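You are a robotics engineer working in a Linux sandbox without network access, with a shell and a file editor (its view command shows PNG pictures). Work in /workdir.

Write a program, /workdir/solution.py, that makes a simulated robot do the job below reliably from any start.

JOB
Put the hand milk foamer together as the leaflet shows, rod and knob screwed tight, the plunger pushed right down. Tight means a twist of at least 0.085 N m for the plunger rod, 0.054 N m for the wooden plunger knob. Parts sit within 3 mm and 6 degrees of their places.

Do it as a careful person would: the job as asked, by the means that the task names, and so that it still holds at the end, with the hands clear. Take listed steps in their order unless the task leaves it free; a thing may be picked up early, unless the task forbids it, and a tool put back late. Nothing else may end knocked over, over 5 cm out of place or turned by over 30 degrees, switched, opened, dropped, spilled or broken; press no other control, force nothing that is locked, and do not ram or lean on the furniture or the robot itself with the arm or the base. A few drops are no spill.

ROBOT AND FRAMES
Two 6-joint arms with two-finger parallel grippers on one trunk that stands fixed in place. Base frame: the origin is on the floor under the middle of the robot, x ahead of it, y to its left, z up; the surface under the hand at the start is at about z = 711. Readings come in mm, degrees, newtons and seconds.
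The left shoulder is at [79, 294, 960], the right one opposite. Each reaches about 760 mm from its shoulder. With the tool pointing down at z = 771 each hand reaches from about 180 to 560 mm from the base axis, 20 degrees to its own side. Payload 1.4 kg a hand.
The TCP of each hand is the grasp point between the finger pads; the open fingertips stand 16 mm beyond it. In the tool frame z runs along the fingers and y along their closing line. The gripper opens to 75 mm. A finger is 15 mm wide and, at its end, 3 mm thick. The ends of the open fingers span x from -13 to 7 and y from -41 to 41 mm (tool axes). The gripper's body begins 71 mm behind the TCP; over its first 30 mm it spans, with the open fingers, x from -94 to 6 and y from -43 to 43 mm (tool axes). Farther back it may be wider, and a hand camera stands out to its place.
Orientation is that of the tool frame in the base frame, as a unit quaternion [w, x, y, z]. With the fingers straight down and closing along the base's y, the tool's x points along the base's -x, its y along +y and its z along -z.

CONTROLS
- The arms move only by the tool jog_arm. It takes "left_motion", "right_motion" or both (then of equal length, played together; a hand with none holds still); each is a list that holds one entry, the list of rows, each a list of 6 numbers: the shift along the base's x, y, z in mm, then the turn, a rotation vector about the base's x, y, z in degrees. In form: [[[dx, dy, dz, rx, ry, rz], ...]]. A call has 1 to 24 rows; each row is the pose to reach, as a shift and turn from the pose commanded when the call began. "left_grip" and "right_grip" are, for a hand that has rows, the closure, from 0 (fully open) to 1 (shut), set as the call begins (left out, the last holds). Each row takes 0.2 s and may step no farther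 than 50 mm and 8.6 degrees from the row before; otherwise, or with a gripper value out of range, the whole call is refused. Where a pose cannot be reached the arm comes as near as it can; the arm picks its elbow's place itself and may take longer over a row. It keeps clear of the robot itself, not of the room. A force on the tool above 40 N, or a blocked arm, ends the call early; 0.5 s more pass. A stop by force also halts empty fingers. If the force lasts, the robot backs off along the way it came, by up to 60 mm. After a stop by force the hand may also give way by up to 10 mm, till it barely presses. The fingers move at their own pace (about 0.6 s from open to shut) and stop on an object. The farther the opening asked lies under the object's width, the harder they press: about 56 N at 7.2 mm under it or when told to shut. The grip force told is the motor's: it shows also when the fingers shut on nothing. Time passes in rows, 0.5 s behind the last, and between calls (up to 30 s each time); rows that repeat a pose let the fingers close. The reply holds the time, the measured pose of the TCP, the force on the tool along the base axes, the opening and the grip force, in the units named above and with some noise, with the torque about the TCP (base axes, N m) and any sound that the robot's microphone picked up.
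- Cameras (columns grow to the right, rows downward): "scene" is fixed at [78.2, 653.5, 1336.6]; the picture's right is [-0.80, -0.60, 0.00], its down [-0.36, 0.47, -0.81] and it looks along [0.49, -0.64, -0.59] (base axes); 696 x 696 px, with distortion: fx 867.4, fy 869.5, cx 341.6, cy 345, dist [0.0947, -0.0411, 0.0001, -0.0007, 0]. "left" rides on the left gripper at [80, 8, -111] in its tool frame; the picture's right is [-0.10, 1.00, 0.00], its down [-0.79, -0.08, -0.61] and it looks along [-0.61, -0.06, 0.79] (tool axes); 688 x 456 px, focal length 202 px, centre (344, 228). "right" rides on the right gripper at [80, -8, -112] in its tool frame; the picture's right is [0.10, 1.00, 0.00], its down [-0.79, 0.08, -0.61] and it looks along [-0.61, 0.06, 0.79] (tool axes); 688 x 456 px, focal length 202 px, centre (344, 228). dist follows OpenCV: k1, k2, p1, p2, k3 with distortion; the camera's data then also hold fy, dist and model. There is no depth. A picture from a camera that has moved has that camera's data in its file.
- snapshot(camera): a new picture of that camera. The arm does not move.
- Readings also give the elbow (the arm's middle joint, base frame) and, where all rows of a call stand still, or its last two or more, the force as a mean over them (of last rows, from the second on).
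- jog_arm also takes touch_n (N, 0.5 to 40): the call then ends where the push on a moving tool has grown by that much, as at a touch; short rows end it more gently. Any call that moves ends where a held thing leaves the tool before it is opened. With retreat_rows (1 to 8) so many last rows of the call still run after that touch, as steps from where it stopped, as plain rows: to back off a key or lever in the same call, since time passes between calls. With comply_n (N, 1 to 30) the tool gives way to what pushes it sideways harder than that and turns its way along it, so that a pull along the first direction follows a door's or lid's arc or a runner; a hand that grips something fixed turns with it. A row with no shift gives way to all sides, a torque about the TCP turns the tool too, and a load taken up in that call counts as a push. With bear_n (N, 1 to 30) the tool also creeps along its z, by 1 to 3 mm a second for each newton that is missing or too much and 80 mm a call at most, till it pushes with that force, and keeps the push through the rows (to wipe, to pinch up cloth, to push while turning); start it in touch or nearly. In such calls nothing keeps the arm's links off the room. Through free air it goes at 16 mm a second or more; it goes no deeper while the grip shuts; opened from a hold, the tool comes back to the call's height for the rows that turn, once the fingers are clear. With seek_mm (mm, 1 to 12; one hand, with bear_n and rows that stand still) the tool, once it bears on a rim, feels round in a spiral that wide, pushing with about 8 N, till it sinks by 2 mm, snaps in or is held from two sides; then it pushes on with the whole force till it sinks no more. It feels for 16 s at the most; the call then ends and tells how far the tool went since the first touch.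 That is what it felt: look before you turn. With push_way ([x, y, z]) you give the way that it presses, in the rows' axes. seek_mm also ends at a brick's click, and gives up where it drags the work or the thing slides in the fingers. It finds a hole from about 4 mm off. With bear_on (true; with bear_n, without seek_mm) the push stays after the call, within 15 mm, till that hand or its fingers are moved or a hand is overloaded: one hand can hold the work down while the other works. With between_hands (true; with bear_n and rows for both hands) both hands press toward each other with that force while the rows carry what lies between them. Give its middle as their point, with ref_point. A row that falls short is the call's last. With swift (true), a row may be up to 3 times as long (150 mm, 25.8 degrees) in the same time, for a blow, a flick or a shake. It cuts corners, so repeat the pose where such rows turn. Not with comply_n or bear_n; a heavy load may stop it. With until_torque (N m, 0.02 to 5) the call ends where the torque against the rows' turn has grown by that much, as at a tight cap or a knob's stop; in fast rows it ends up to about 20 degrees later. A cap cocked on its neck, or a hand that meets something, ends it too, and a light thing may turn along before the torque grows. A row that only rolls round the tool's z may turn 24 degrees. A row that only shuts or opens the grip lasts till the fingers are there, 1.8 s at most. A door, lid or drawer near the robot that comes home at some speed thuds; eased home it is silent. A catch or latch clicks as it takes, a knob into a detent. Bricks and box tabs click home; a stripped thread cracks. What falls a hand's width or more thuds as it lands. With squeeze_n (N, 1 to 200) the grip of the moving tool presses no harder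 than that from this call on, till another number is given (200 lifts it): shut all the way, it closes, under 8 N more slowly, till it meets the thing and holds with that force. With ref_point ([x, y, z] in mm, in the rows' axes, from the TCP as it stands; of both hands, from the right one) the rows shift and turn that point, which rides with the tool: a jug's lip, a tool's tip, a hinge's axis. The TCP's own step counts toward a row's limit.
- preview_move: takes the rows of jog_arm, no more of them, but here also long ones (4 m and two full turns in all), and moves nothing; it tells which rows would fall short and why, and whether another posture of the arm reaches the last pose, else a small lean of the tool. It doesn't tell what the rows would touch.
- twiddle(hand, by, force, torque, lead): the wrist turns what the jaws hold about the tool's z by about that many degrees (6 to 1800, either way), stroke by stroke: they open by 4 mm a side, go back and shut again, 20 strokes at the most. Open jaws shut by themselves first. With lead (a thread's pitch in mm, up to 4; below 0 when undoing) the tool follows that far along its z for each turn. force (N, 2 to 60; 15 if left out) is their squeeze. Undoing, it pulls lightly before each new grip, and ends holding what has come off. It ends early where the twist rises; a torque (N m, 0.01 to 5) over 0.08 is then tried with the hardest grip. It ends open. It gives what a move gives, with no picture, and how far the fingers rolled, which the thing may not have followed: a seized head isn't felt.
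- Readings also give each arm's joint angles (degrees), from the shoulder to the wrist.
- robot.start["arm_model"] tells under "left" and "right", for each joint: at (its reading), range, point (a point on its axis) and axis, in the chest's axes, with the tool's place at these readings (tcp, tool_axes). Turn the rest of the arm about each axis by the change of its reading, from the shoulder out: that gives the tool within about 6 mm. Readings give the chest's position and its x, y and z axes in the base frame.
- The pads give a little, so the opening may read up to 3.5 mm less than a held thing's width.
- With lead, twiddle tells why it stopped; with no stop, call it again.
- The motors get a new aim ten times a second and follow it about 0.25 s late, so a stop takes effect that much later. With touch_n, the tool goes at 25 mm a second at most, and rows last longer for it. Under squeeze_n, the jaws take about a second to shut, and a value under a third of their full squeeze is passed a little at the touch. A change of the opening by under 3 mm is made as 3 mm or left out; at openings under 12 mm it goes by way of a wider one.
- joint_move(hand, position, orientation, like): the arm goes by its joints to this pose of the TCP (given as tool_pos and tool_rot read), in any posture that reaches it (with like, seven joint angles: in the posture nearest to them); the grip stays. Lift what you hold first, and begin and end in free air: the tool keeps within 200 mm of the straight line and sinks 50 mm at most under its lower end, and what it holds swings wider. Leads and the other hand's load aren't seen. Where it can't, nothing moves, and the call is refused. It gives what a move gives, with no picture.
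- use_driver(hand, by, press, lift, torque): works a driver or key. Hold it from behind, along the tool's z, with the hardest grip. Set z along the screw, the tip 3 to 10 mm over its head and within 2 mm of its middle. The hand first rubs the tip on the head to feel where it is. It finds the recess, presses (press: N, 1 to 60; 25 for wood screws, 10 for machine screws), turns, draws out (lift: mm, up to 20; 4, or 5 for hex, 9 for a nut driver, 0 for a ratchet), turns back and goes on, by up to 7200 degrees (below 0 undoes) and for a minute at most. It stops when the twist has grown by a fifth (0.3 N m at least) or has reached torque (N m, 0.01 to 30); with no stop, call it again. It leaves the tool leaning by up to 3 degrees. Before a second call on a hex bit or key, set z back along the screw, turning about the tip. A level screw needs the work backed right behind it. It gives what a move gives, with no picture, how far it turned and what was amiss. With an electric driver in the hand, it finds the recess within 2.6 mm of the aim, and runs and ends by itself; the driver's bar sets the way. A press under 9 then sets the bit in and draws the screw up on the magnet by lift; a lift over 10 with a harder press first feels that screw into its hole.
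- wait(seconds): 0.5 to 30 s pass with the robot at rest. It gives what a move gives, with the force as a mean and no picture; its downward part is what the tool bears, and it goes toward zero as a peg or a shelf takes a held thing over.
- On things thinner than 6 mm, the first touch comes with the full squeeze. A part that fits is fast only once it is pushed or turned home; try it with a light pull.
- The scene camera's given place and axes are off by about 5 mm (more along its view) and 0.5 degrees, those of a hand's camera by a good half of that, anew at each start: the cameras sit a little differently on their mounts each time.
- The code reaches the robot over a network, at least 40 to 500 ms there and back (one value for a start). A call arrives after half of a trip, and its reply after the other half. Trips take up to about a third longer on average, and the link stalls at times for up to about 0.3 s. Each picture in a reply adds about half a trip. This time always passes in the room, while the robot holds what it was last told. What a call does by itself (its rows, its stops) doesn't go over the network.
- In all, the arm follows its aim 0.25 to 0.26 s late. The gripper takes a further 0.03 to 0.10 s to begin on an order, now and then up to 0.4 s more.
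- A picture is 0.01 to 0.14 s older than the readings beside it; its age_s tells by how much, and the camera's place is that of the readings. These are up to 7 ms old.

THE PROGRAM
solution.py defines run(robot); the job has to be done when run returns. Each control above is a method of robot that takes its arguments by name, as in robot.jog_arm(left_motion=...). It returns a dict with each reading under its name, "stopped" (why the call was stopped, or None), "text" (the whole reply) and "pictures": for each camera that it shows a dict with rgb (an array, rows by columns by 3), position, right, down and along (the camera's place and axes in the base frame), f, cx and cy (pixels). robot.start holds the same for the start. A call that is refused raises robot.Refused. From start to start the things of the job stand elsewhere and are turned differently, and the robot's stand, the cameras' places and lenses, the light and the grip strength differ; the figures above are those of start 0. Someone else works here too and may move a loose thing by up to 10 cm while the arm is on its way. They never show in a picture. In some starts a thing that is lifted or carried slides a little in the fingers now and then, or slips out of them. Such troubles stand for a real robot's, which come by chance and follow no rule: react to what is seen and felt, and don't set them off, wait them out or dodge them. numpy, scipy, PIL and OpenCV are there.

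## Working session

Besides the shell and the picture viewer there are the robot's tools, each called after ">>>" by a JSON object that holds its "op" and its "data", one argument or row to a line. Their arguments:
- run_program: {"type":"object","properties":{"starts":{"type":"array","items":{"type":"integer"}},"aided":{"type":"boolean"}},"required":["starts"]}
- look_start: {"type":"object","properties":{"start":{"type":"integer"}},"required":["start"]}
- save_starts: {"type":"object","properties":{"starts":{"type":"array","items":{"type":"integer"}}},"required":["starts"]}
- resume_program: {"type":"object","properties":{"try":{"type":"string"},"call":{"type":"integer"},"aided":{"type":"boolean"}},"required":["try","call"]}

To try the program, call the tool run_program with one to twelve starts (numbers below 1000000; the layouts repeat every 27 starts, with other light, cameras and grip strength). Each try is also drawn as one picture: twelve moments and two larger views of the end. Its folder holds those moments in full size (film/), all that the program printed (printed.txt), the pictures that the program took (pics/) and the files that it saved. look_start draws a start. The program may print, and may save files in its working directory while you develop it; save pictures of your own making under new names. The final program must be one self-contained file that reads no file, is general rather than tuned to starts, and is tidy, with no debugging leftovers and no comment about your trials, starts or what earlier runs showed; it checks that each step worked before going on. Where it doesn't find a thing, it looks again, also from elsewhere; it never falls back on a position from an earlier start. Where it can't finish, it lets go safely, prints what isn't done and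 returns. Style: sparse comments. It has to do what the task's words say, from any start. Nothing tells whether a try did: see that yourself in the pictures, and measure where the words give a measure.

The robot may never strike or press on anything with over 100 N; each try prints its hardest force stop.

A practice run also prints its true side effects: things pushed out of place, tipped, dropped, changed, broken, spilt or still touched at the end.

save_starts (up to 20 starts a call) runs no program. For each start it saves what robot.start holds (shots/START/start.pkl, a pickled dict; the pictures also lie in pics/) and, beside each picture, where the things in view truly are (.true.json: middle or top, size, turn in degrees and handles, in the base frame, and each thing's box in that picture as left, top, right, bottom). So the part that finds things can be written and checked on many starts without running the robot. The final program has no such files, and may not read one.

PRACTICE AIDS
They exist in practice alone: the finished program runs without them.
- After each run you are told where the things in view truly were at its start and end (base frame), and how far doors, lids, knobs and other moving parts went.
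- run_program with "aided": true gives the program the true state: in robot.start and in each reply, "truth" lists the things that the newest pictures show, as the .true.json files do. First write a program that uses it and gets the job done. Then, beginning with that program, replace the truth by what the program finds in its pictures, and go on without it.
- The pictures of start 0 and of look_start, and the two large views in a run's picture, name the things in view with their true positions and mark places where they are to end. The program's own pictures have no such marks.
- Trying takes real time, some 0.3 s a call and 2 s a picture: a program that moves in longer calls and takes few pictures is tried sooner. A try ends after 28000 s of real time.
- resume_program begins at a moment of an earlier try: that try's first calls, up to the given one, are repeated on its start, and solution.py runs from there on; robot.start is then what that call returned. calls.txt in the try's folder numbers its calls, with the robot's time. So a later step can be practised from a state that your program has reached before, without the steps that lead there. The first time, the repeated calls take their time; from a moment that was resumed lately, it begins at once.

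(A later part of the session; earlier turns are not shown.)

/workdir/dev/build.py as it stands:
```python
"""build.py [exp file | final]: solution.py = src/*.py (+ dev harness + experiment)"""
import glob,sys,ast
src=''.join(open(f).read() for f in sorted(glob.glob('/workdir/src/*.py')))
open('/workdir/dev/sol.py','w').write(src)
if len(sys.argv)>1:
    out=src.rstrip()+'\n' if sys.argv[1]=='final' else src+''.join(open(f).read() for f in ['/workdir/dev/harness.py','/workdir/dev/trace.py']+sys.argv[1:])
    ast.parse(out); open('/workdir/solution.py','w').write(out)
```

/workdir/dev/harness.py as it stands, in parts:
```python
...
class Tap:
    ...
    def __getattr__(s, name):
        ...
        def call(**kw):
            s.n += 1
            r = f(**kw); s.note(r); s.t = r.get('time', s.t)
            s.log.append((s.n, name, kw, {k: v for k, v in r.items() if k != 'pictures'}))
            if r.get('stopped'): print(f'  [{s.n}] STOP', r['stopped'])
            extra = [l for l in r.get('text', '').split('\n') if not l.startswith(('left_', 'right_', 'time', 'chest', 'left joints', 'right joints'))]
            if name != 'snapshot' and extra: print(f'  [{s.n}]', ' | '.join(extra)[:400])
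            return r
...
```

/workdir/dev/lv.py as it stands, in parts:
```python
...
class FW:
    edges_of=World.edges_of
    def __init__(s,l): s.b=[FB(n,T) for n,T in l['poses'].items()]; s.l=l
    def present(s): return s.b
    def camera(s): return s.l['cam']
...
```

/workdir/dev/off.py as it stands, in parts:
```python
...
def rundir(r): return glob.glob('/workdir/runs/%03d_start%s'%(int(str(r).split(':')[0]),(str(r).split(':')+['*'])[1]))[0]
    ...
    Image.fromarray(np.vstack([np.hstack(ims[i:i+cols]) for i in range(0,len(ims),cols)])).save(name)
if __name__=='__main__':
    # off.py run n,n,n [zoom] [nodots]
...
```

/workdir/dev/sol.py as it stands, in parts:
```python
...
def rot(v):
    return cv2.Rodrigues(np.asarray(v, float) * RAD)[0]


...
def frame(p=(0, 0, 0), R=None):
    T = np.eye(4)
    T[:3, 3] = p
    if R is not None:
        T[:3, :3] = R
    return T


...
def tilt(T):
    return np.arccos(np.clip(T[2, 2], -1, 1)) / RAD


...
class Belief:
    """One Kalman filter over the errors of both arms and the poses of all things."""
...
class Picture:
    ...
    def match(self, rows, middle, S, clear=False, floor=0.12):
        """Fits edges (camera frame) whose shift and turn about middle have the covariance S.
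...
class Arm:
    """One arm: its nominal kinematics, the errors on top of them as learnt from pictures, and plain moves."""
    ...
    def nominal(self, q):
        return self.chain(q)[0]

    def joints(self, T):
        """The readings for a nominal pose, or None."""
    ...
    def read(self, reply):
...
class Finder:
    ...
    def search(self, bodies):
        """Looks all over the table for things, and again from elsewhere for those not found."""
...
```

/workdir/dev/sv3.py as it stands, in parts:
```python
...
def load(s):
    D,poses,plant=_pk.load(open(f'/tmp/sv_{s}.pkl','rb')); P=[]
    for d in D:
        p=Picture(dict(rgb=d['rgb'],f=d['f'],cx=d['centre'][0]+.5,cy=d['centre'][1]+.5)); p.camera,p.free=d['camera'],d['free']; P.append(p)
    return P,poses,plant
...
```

```bash
cd /workdir; grep -v "^== cp\|stroke" runs/031_start0/trace.txt | cut -c1-130 | head -120
```

```text
[15] survey err 3 4 4 5 5 4 4 3 3 3 2 bounds (382,638,344)
[26] took holder han l30 w 16.9 tilt2 m72 s43 @(539,167,722)t1
[28] brought (461,184,728) tilt4 m85 s46 @(467,186,722)t4
[49] down holder (468,180,711) (464,181,711) @(465,183,711)
[60] took beaker bea l15 w 59.3 tilt2 m53 s43 @(507,299,728)t1
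[64] brought (491,173,773) tilt26 m28 s31 @(456,186,765)t1
[66] LOCATE holder False 1 (463,181,711) s6 m61 @(465,183,711)
Setback: the holder is not where it was
[83] LOCATE holder True 6 (463,180,711) s6 m61 @(465,183,711)
[87] brought (461,185,751) tilt2 m37 s52 @(460,154,776)t59
[89] LOCATE holder False 1 (463,181,711) s10 m47 @(465,183,711)
Setback: the holder is not where it was
[107] LOCATE holder True 6 (463,180,711) s10 m47 @(465,183,711)
[112] brought (453,177,762) tilt2 m41 s38 @(482,208,820)t58
[137]  w0.3 bea b(-3.8,-3.0,37.7) t(-6,35,115) m43,49 s48 @(465,183,711)
[160]  w1.2 bea b(0.7,3.6,14.3) t(-14,43,104) m42,49 s50 @(465,183,711)
[163]  w1.5 bea b(2.2,7.7,-2.7) t(-16,43,89) m56,50 s53 @(465,183,711)
[166] fitted beaker (-0.2,0.1,5.0) t(1,115,-4) m71 @(465,282,707)t90
[182] took black disc bla l0 w 51.0 tilt0 m96 s43 @(420,25,755)
  [184] STOP stopped in row 9 (left hand): the force on the tool passed its limit at 40 N (the readings are from after the stop); 
  [184] stops so far: 1, the hardest at 40 N | stopped in row 9 (left hand): the force on the tool passed its limit at 40 N (the r
Setback: the left hand was stopped on its way
  [186] stops so far: 1, the hardest at 40 N
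[187] brought (416,276,775) tilt0 m97 s51 @(417,279,777)t1
[189] LOCATE plate False 1 (418,276,711) s11 m22 @(391,283,711)
Setback: the plate is not where it was
  [191] stops so far: 1, the hardest at 40 N
  [193] stops so far: 1, the hardest at 40 N
  [195] stops so far: 1, the hardest at 40 N
  [197] stops so far: 1, the hardest at 40 N
  [198] stops so far: 1, the hardest at 40 N
  [200] stops so far: 1, the hardest at 40 N
  [202] stops so far: 1, the hardest at 40 N
  [204] stops so far: 1, the hardest at 40 N
[204] LOCATE plate True 6 (388,282,711) s11 m22 @(391,283,711)
  [205] stops so far: 1, the hardest at 40 N
[206] brought (385,285,765) tilt1 m95 s51 @(387,286,765)t1
  [208] stops so far: 1, the hardest at 40 N
  [210] stops so far: 1, the hardest at 40 N
[211]  w0.3 bla b(-0.6,0.2,39.1) t(-1,1,40) m92,87 s44 @(391,283,711)
  [212] stops so far: 1, the hardest at 40 N
  [213] stops so far: 1, the hardest at 40 N
  [214] stops so far: 1, the hardest at 40 N
[215]  w1.2 bla b(-2.5,-0.3,36.7) t(-3,0,37) m98,87 s42 @(391,283,711)
  [216] stops so far: 1, the hardest at 40 N
[217]  w1.2 bla b(-3.0,-0.4,36.5) t(-3,0,37) m98,88 s40 @(391,283,711)
  [218] stops so far: 1, the hardest at 40 N
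[219]  w0.7 bla b(-2.8,-0.4,39.7) t(-3,0,39) m96,87 s44 @(391,283,711)
  [220] stops so far: 1, the hardest at 40 N
  [221] stops so far: 1, the hardest at 40 N
  [222] stops so far: 1, the hardest at 40 N
  [223] stops so far: 1, the hardest at 40 N
[224]  w0.3 bla b(-1.5,-0.2,39.6) t(-2,0,40) m92,88 s45 @(391,283,711)
  [225] stops so far: 1, the hardest at 40 N
[226]  w1.2 bla b(-2.1,-0.3,36.7) t(-3,0,38) m94,88 s41 @(391,283,711)
  [227] stops so far: 1, the hardest at 40 N
[228]  w1.2 bla b(-3.1,-0.2,36.4) t(-3,0,37) m98,91 s39 @(391,283,711)
  [229] stops so far: 1, the hardest at 40 N
[230]  w0.7 bla b(-4.6,-0.1,38.2) t(-5,0,38) m98,91 s43 @(391,283,711)
  [231] stops so far: 1, the hardest at 40 N
  [233] stops so far: 1, the hardest at 40 N
  [234] stops so far: 1, the hardest at 40 N
  [235] stops so far: 1, the hardest at 40 N
  [236] stops so far: 1, the hardest at 40 N
  [237] stops so far: 1, the hardest at 40 N
[238]  w0.3 bla b(0.5,-0.1,39.6) t(0,0,40) m91,85 s46 @(391,283,711)
  [239] stops so far: 1, the hardest at 40 N
[240]  w1.2 bla b(-0.5,-0.4,37.7) t(-1,0,39) m94,88 s42 @(391,283,711)
  [241] stops so far: 1, the hardest at 40 N
[242]  w0.7 bla b(0.5,-0.3,41.2) t(0,0,41) m94,88 s45 @(391,283,711)
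  [243] stops so far: 1, the hardest at 40 N
  [244] stops so far: 1, the hardest at 40 N
[245]  w0.3 bla b(-2.9,0.2,38.8) t(-3,1,38) m93,92 s44 @(391,283,711)
  [246] stops so far: 1, the hardest at 40 N
  [247] stops so far: 1, the hardest at 40 N
  [248] stops so far: 1, the hardest at 40 N
  [249] stops so far: 1, the hardest at 40 N
  [250] stops so far: 1, the hardest at 40 N
  [251] stops so far: 1, the hardest at 40 N
[252]  w1.2 bla b(-2.3,0.2,36.5) t(-2,1,37) m98,89 s40 @(391,283,711)
  [253] stops so far: 1, the hardest at 40 N
[254]  w1.2 bla b(-2.3,0.2,36.4) t(-2,1,37) m98,89 s41 @(391,283,711)
  [255] stops so far: 1, the hardest at 40 N
[256]  w0.7 bla b(-1.7,0.2,40.4) t(-2,1,40) m94,88 s46 @(391,283,711)
  [257] stops so far: 1, the hardest at 40 N
  [258] stops so far: 1, the hardest at 40 N
  [259] stops so far: 1, the hardest at 40 N
  [260] stops so far: 1, the hardest at 40 N
  [261] stops so far: 1, the hardest at 40 N
  [262] stops so far: 1, the hardest at 40 N
  [263] stops so far: 1, the hardest at 40 N
  [264] stops so far: 1, the hardest at 40 N
[265]  w0.3 bla b(0.5,-0.6,39.3) t(1,0,40) m92,88 s45 @(391,283,711)
  [266] stops so far: 1, the hardest at 40 N
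  [267] stops so far: 1, the hardest at 40 N
  [268] stops so far: 1, the hardest at 40 N
  [269] stops so far: 1, the hardest at 40 N
  [270] stops so far: 1, the hardest at 40 N
  [271] stops so far: 1, the hardest at 40 N
[272]  w1.2 bla b(1.2,-0.6,38.9) t(1,0,40) m94,89 s48 @(391,283,711)
  [273] stops so far: 1, the hardest at 40 N
[274]  w0.7 bla b(2.7,-0.6,42.2) t(3,0,42) m96,90 s48 @(391,283,711)
  [275] stops so far: 1, the hardest at 40 N
  [276] stops so far: 1, the hardest at 40 N
  [277] stops so far: 1, the hardest at 40 N
  [278] stops so far: 1, the hardest at 40 N
  [279] stops so far: 1, the hardest at 40 N
  [280] stops so far: 1, the hardest at 40 N
  [281] stops so far: 1, the hardest at 40 N
  [282] stops so far: 1, the hardest at 40 N
[283]  w0.3 bla b(-1.3,-0.1,38.2) t(-1,0,38) m93,89 s44 @(391,283,711)
  [284] stops so far: 1, the hardest at 40 N
  [285] stops so far: 1, the hardest at 40 N
  [286] stops so far: 1, the hardest at 40 N
  [287] stops so far: 1, the hardest at 40 N
  [288] stops so far: 1, the hardest at 40 N
  [290] stops so far: 1, the hardest at 40 N
  [291] stops so far: 1, the hardest at 40 N
  [292] stops so far: 1, the hardest at 40 N
  [293] stops so far: 1, the hardest at 40 N
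```

```bash
cd /workdir; sed -i "s/if not l.startswith(('left_', 'right_', 'time', 'chest',/if not l.startswith(('stops so far', 'left_', 'right_', 'time', 'chest',/" dev/harness.py; sed -i 's/    edges_of=World.edges_of/    edges_of=World.edges_of; unhidden=staticmethod(World.unhidden)/' dev/lv.py; python3 - <<'E'
import pickle
L=pickle.load(open('/workdir/runs/031_start0/log.pkl','rb'))[1]
for l in L:
    if 57<l['n']<70: print(l['n'],{k:round(float(v),2) for k,v in l['seen'].items() if k in('beaker','holder')},l['score'],l['poses']['beaker'][:3,2].round(2))
E
python3 dev/lv.py 31:0,60,1.5,beaker 31:0,62,1.5,beaker 31:0,62,1.5,beaker,n 31:0,63,1.5,beaker 31:0,64,1.5,beaker 31:0,65,1.5,beaker
```

```text
60 {'holder': 0.71, 'beaker': 0.53} {'beaker': np.float64(0.43053973340362506)} [ 0.03 -0.    1.  ]
62 {'holder': 0.6, 'beaker': 0.36} {'beaker': np.float64(0.2881221246281895)} [-0.42  0.13  0.9 ]
63 {'holder': 0.6, 'beaker': 0.23} {'beaker': np.float64(0.3156253309810863)} [-0.42  0.13  0.9 ]
64 {'holder': 0.62, 'beaker': 0.28} {'beaker': np.float64(0.30881399266860066)} [-0.42  0.13  0.9 ]
65 {'holder': 0.62, 'beaker': 0.27} {'holder': np.float64(0.058576244436389244)} [-0.42  0.13  0.9 ]
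66 {'holder': 0.61, 'beaker': 0.31} {'holder': np.float64(0.058405865764041026)} [-0.42  0.13  0.9 ]
67 {'beaker': 0.21} {'beaker': np.float64(0.31854632165696883)} [-0.63  0.19  0.75]
68 {'beaker': 0.21} {'beaker': np.float64(0.3620208960313063)} [-0.63  0.19  0.75]
69 {'beaker': 0.2} {'beaker': np.float64(0.3608881269182478)} [-0.85  0.25  0.47]
```

View /workdir/view/a.png

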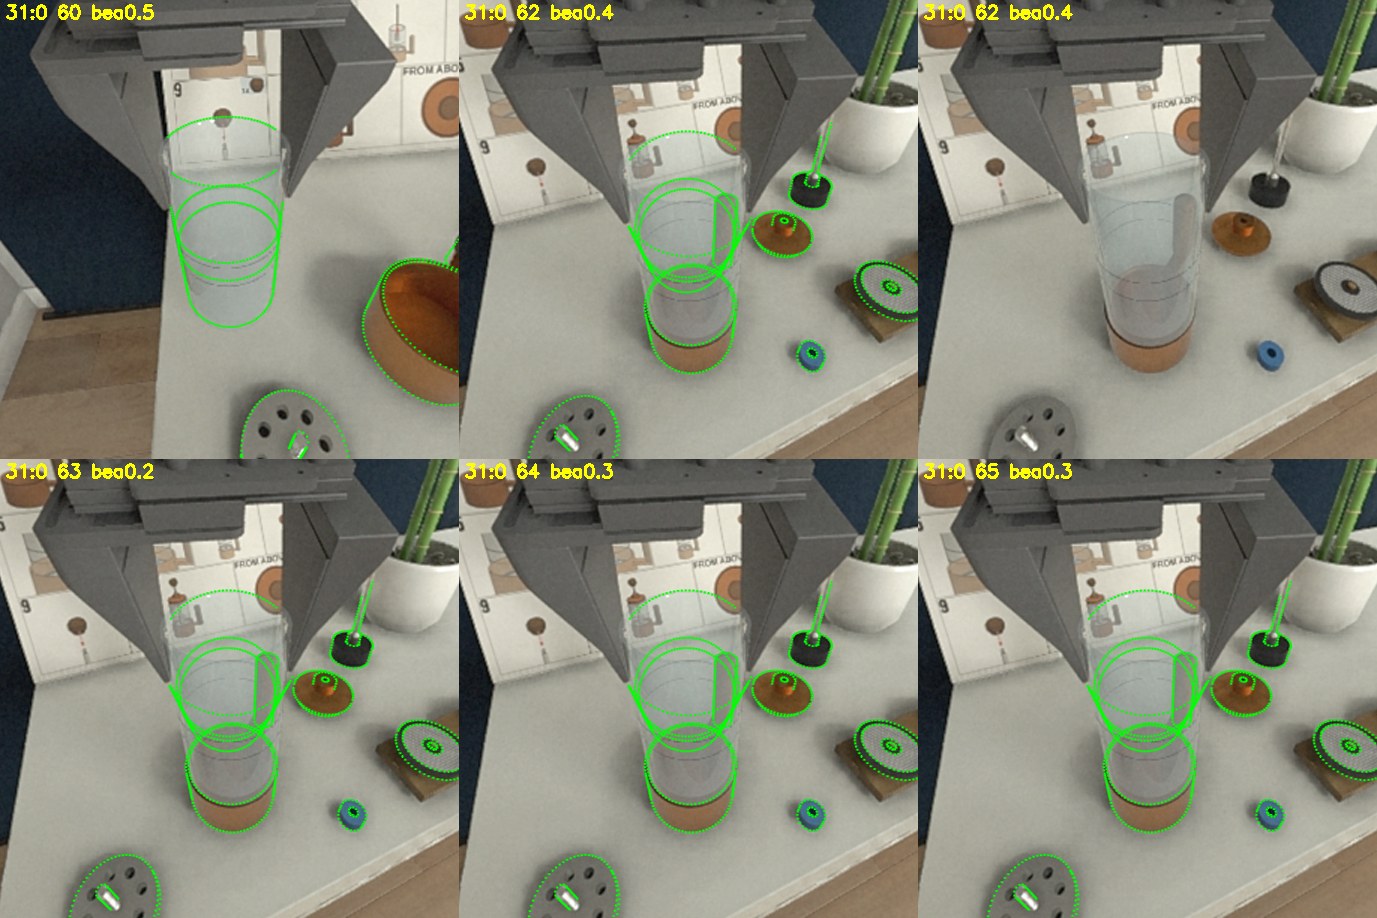

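```bash
cd /workdir; cat > dev/cond.py <<'E'
"""cond.py RUN starts: one short line per step, plus anything unusual"""
import re,sys,glob
def cond(f):
    out=[];w=0;st=[];probes=0
    for l in open(f):
        l=l.rstrip()
        if l.startswith('== cp') or 'stops so far' in l: continue
        m=re.match(r'\[(\d+)\]\s+(\S+)(.*)',l)
        if not m: out.append('\n  '+l.strip()[:110]+'\n  '); continue
        n,k,r=m.groups()
        if k=='w0.3': probes+=1
        elif k[0]=='w' and k[1].isdigit(): pass
        elif k=='took': x=re.match(r' (.*?) \w+ ([lr]\d+) w (\S+) tilt(\d+) m(\S+)',r); out.append(f'{n}:{x[1][:3]}.{x[2]}'+(f' TILT{x[4]}' if int(x[4])>6 else '')+(f' m{x[5]}' if x[5]=='-' or int(x[5])<45 else ''))
        elif k=='brought':
            x=re.search(r'tilt(\d+) m(\S+).*@\S+?\)(?:t(\d+))?',r)
            if x and (int(x[1])>6 or int(x[3] or 0)>6): out.append(f'BR{n}:{x[1]}/{x[3]}')
        elif k=='down': out.append('>'+r.split('@')[-1])
        elif k=='fitted':
            x=re.search(r't\((\S+),(\S+),(\S+)\) m(\S+)',r); out.append(f'p{probes} '+(f'z{x[3]} m{x[4]}|' if x else '|')); probes=0
        elif k=='COMPARE': x=re.findall(r'\d\.\d+',r); out.append(f'C{x[0][1:]}/{x[1][1:]}'+r.split(',')[-1].split(')')[0][1:].join('[]'))
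        elif k=='sweep': out.append('~'+re.sub(r"[ '()]|eft|ight",'',r.split(' ',2)[2]))
        elif k=='stroke':
            x=r.split()
            if x[1]!='7': out.append(x[3][3:]+'r'+x[7][3:])
        elif k=='survey': out.append(f'sv{max(int(v) for v in r.split("bounds")[0].split()[1:] if v!="?")}')
        else: out.append(f'\n  {l[:100]}\n  ')
    return re.sub(r'\n\s*\n','\n',' '.join(out))
if __name__=='__main__':
    for f in sorted(glob.glob(f'/workdir/runs/{int(sys.argv[1]):03d}_start*/trace.txt')):
        s=f.split('_start')[1].split('/')[0]
        if len(sys.argv)<3 or s in sys.argv[2].split(','): print('#',s,cond(f).rstrip())
E
python3 dev/cond.py 31 | cut -c1-700 | head -70
cat > /tmp/aim.py <<'E'
exec(open('/workdir/dev/off.py').read().split("\nif __na"+"me__")[0])
log,L=_pk.load(open(rundir('31:0')+'/log.pkl','rb'))
class R: start=_pk.load(open('/workdir/shots/0/start.pkl','rb'))
a=Arm(R,Belief(),'left')
for n,name,kw,rep in log[:260]:
    if 'left_motion' in kw:
        r=np.array(kw['left_motion'][0][-1]); T=frame(a.aim[:3,3]+r[:3],rot(r[3:])@a.aim[:3,:3]); a.read(rep); a.aim=T
        if n>150 and n<215 or rep['stopped']: print(n,(a.joints(T)-a.q).round(1),(T[:3,3]-a.nominal(a.q)[:3,3]).round(1),rep['stopped'] and rep['text'][:0])
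        if rep['stopped']: a.aim=a.nominal(a.q)
E
python3 /tmp/aim.py | tail -28
```

```text
# 0 sv5 26:hol.l30 >(465,183,711) 60:bea.l15 BR64:26/1 
  [66] LOCATE holder False 1 (463,181,711) s6 m61 @(465,183,711)
  Setback: the holder is not where it was
  [83] LOCATE holder True 6 (463,180,711) s6 m61 @(465,183,711)
   BR87:2/59 
  [89] LOCATE holder False 1 (463,181,711) s10 m47 @(465,183,711)
  Setback: the holder is not where it was
  [107] LOCATE holder True 6 (463,180,711) s10 m47 @(465,183,711)
   BR112:2/58 p1 z-4 m71| 182:bla.l0 
  [184] STOP stopped in row 9 (left hand): the force on the tool passed its limit at 40 N (the readings are from
  Setback: the left hand was stopped on its way
  [189] LOCATE plate False 1 (418,276,711) s11 m22 @(391,283,711)
  Setback: the plate is not where it was
  [204] LOCATE plate True 6 (388,282,711) s11 m22 @(391,283,711)
   p7 z9 m83| 329:spa.l0 p4 z14 m100| 399:red.l15 p7 z24 m87| 484:rod.l45 C.13/.65[30] p3 z35 m79| ~210,l,0 ~130,l,20 .16r208 .15r196 719:pla.l30 p1 z15 m-| 758:lid.l15 
  [788] LOCATE holder False 1 (461,166,711) s12 m43 @(464,167,711)
  Setback: the holder is not where it was
   p1 z28 m15| 
  [802] LOCATE holder False 6 (461,166,711) s12 m43 @(464,167,711)
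  [816] LOCATE holder False 6 (461,166,711) s12 m43 @(464,167,711)
  Setback: the holder cannot be seen standing on the table
  [830] LOCATE holder False 6 (461,166,711) s12 m43 @(464,167,711)
  [844] LOCATE holder False 6 (461,166,711) s12 m43 @(464,167,711)
  Setback: the holder cannot be seen standing on the table
  [858] LOCATE holder False 6 (461,166,711) s12 m43 @(464,167,711)
  [872] LOCATE holder False 6 (461,166,711) s12 m43 @(464,167,711)
  Setback: the holder cannot be seen standing on the table
  [886] LOCATE holder False 6 (461,166,711) s12 m43 @(464,167,711)
  [900] LOCATE holder False 6 (461,166,711) s12 m43 @(464,167,711)
  Setback: the holder cannot be seen standing on the table
  [914] LOCATE holder False 6 (461,166,711) s12 m43 @(464,167,711)
  [928] LOCATE holder False 6 (461,166,711) s12 m43 @(464,167,711)
  Setback: the holder cannot be seen standing on the table
  [942] LOCATE holder False 6 (461,166,711) s12 m43 @(464,167,711)
  [956] LOCATE holder False 6 (461,166,711) s12 m43 @(464,167,711)
  Setback: the holder cannot be seen standing on the table
  [970] LOCATE holder False 6 (461,166,711) s12 m43 @(464,167,711)
  [984] LOCATE holder False 6 (461,166,711) s12 m43 @(464,167,711)
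  Setback: the holder cannot be seen standing on the table
  FAILED the knob on the rod: the holder cannot be seen standing on the table
# 7 sv5 24:hol.l45 
  Setback: the left arm cannot reach
   >(468,-220,711) 68:bea.l45 
  [73] LOCATE holder False 1 (466,-219,711) s7 m69 @(468,-220,711)
  Setback: the holder is not where it was
  [89] LOCATE holder True 6 (467,-219,711) s7 m69 @(468,-220,711)
  [94] LOCATE holder False 1 (467,-219,711) s7 m74 @(468,-220,711)
  Setback: the holder is not where it was
  [110] LOCATE holder True 6 (467,-219,711) s7 m74 @(468,-220,711)
   BR113:1/8 
  [115] LOCATE holder False 1 (467,-219,711) s8 m67 @(468,-221,711)
  Setback: the holder is not where it was
  [131] LOCATE holder True 6 (467,-219,711) s8 m67 @(468,-221,711)
   BR136:1/16 
  [138] LOCATE holder False 1 (466,-219,711) s9 m72 @(467,-222,711)
  Setback: the holder is not where it was
  [154] LOCATE holder True 6 (464,-216,711) s9 m72 @(465,-219,711)
   BR158:3/15 
  [160] LOCATE holder False 1 (464,-217,711) s8 m74 @(465,-219,711)
  Setback: the holder is not where it was
  [175] LOCATE holder True 6 (464,-219,711) s8 m74 @(465,-219,711)
   >(558,-3,711) 211:bea.r30 p1 z5 m62| 249:bla.l0 p1 z9 m51| 280:spa.l30 p1 z14 m65| 306:red.l15 p1 z24 m93| 343:rod.l45 C.21/.63[31] p5 z35 m77| ~210,l,0 
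  Setback: the rod is out of reach
   ~140,l,15 
  Setback: the left arm cannot reach
   ~None 626:pla.l30 >(468,220,711) 
  Setback: there was no room to turn the rod
   ~210,l,0 ~60,l,20 .11r182 .11r173 .12r172 .16r169 .12r167 .13r165 742:pla.r45 p1 z7 m-| 792:lid.l30 >(583,-1,711) 824:lid.r30 p1 z73 m77| 864:kno.r15 C.00/.77[41] p4 z130 m93| ~210,r,0 .09r188 .08r188 .07r188 .11r187 .11r188 
  ALL DONE
152 [-0.  -0.6 -0.5  0.4  0.9  0. ] [2.8 0.1 7.8] None
155 [-0.2 -0.6 -0.1  0.   0.8 -0.3] [2.4 1.7 6. ] None
158 [-0.1 -0.3 -0.2 -0.1  1.   0.1] [2.3 1.  4.9] None
161 [-0.1 -0.5 -0.1 -0.2  1.  -0.4] [3.  1.2 5.7] None
164 [-0.1 -0.5 -0.1 -0.2  0.9 -0.4] [3.  1.1 5.6] None
165 [-0.1  0.1 -0.6  0.4 -0.  -0.1] [ 1.6 -0.4  1.9] None
167 [ 0.1  0.7 -1.1  0.6 -0.2  0.1] [ 0.1 -2.1 -1.4] None
169 [ 0.2  0.4 -0.2 -0.1 -0.   0. ] [-1.  -1.9 -1.9] None
171 [ 0.2  0.2 -0.1 -0.4  0.1 -0. ] [ 0.7 -1.8 -1.3] None
173 [ 0.1 -0.2 -0.5  0.2  0.1  0. ] [ 2.1 -2.5  3.6] None
175 [ 0.  -0.5 -0.   0.1 -0.1 -0.2] [ 0.9 -1.2  3.6] None
177 [ 0.  -0.4 -0.3  0.4 -0.2 -0.2] [ 1.1 -1.5  4.3] None
179 [-0.1 -0.4 -0.1  0.1 -0.2 -0.2] [ 1.3 -0.8  3.2] None
180 [ 0.  -0.4 -0.2  0.1 -0.2 -0.1] [ 1.1 -2.   3.4] None
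181 [-0.  -0.6 -0.2  0.2 -0.  -0. ] [ 2.2 -1.6  5.2] None
183 [-0.2 -0.8  0.4 -0.2 -0.2  0.5] [0.1 0.7 3.7] None
184 [-0.1  1.5  0.7 -2.3 -0.5  0.2] [  0.5  -0.9 -11.8] 
186 [-0.1  1.4  0.4 -1.6 -0.1  0.2] [ -0.2   0.4 -10.5] None
191 [ 0.1 -0.2  0.  -0.   0.1 -0.3] [-0.1 -0.   1.1] None
193 [ 0.2  0.1 -0.8  0.5 -0.  -0.1] [ 1.  -1.7  3. ] None
195 [-0.2  0.3 -0.1 -0.1  0.2  0. ] [ 0.8  1.5 -0.8] None
197 [ 0.2 -0.4 -0.6  0.3  0.   0.1] [ 1.5 -0.2  4. ] None
205 [ 0.3 -0.1 -0.2 -0.2  0.2  0.2] [ 2.3 -1.7  0.9] None
208 [ 0.1 -0.   0.2 -0.3  0.1  0.1] [ 0.  -0.4 -0.4] None
210 [ 0.1 -0.3 -0.   0.   0.   0. ] [ 1.  -0.8  1.8] None
212 [ 0.  -0.1  0.  -0.  -0.1  0.2] [ 0.3 -0.6  0.4] None
213 [ 0.  -0.3  0.  -0.   0.   0.3] [ 1.2 -0.2  1.7] None
214 [-0.   0.6  0.2 -1.1 -0.   0. ] [ 1.4  0.  -4.4] None
```

```bash
cd /workdir; ls; wc -l src/*
```

```text
dev
pics
runs
shots
solution.py
src
src_ctx4
start0
view
  351 src/a_geometry.py
  231 src/b_vision.py
  256 src/c_arm.py
  293 src/d_world.py
  185 src/e_finder.py
  296 src/f_handling.py
  231 src/g_job.py
 1843 total
```

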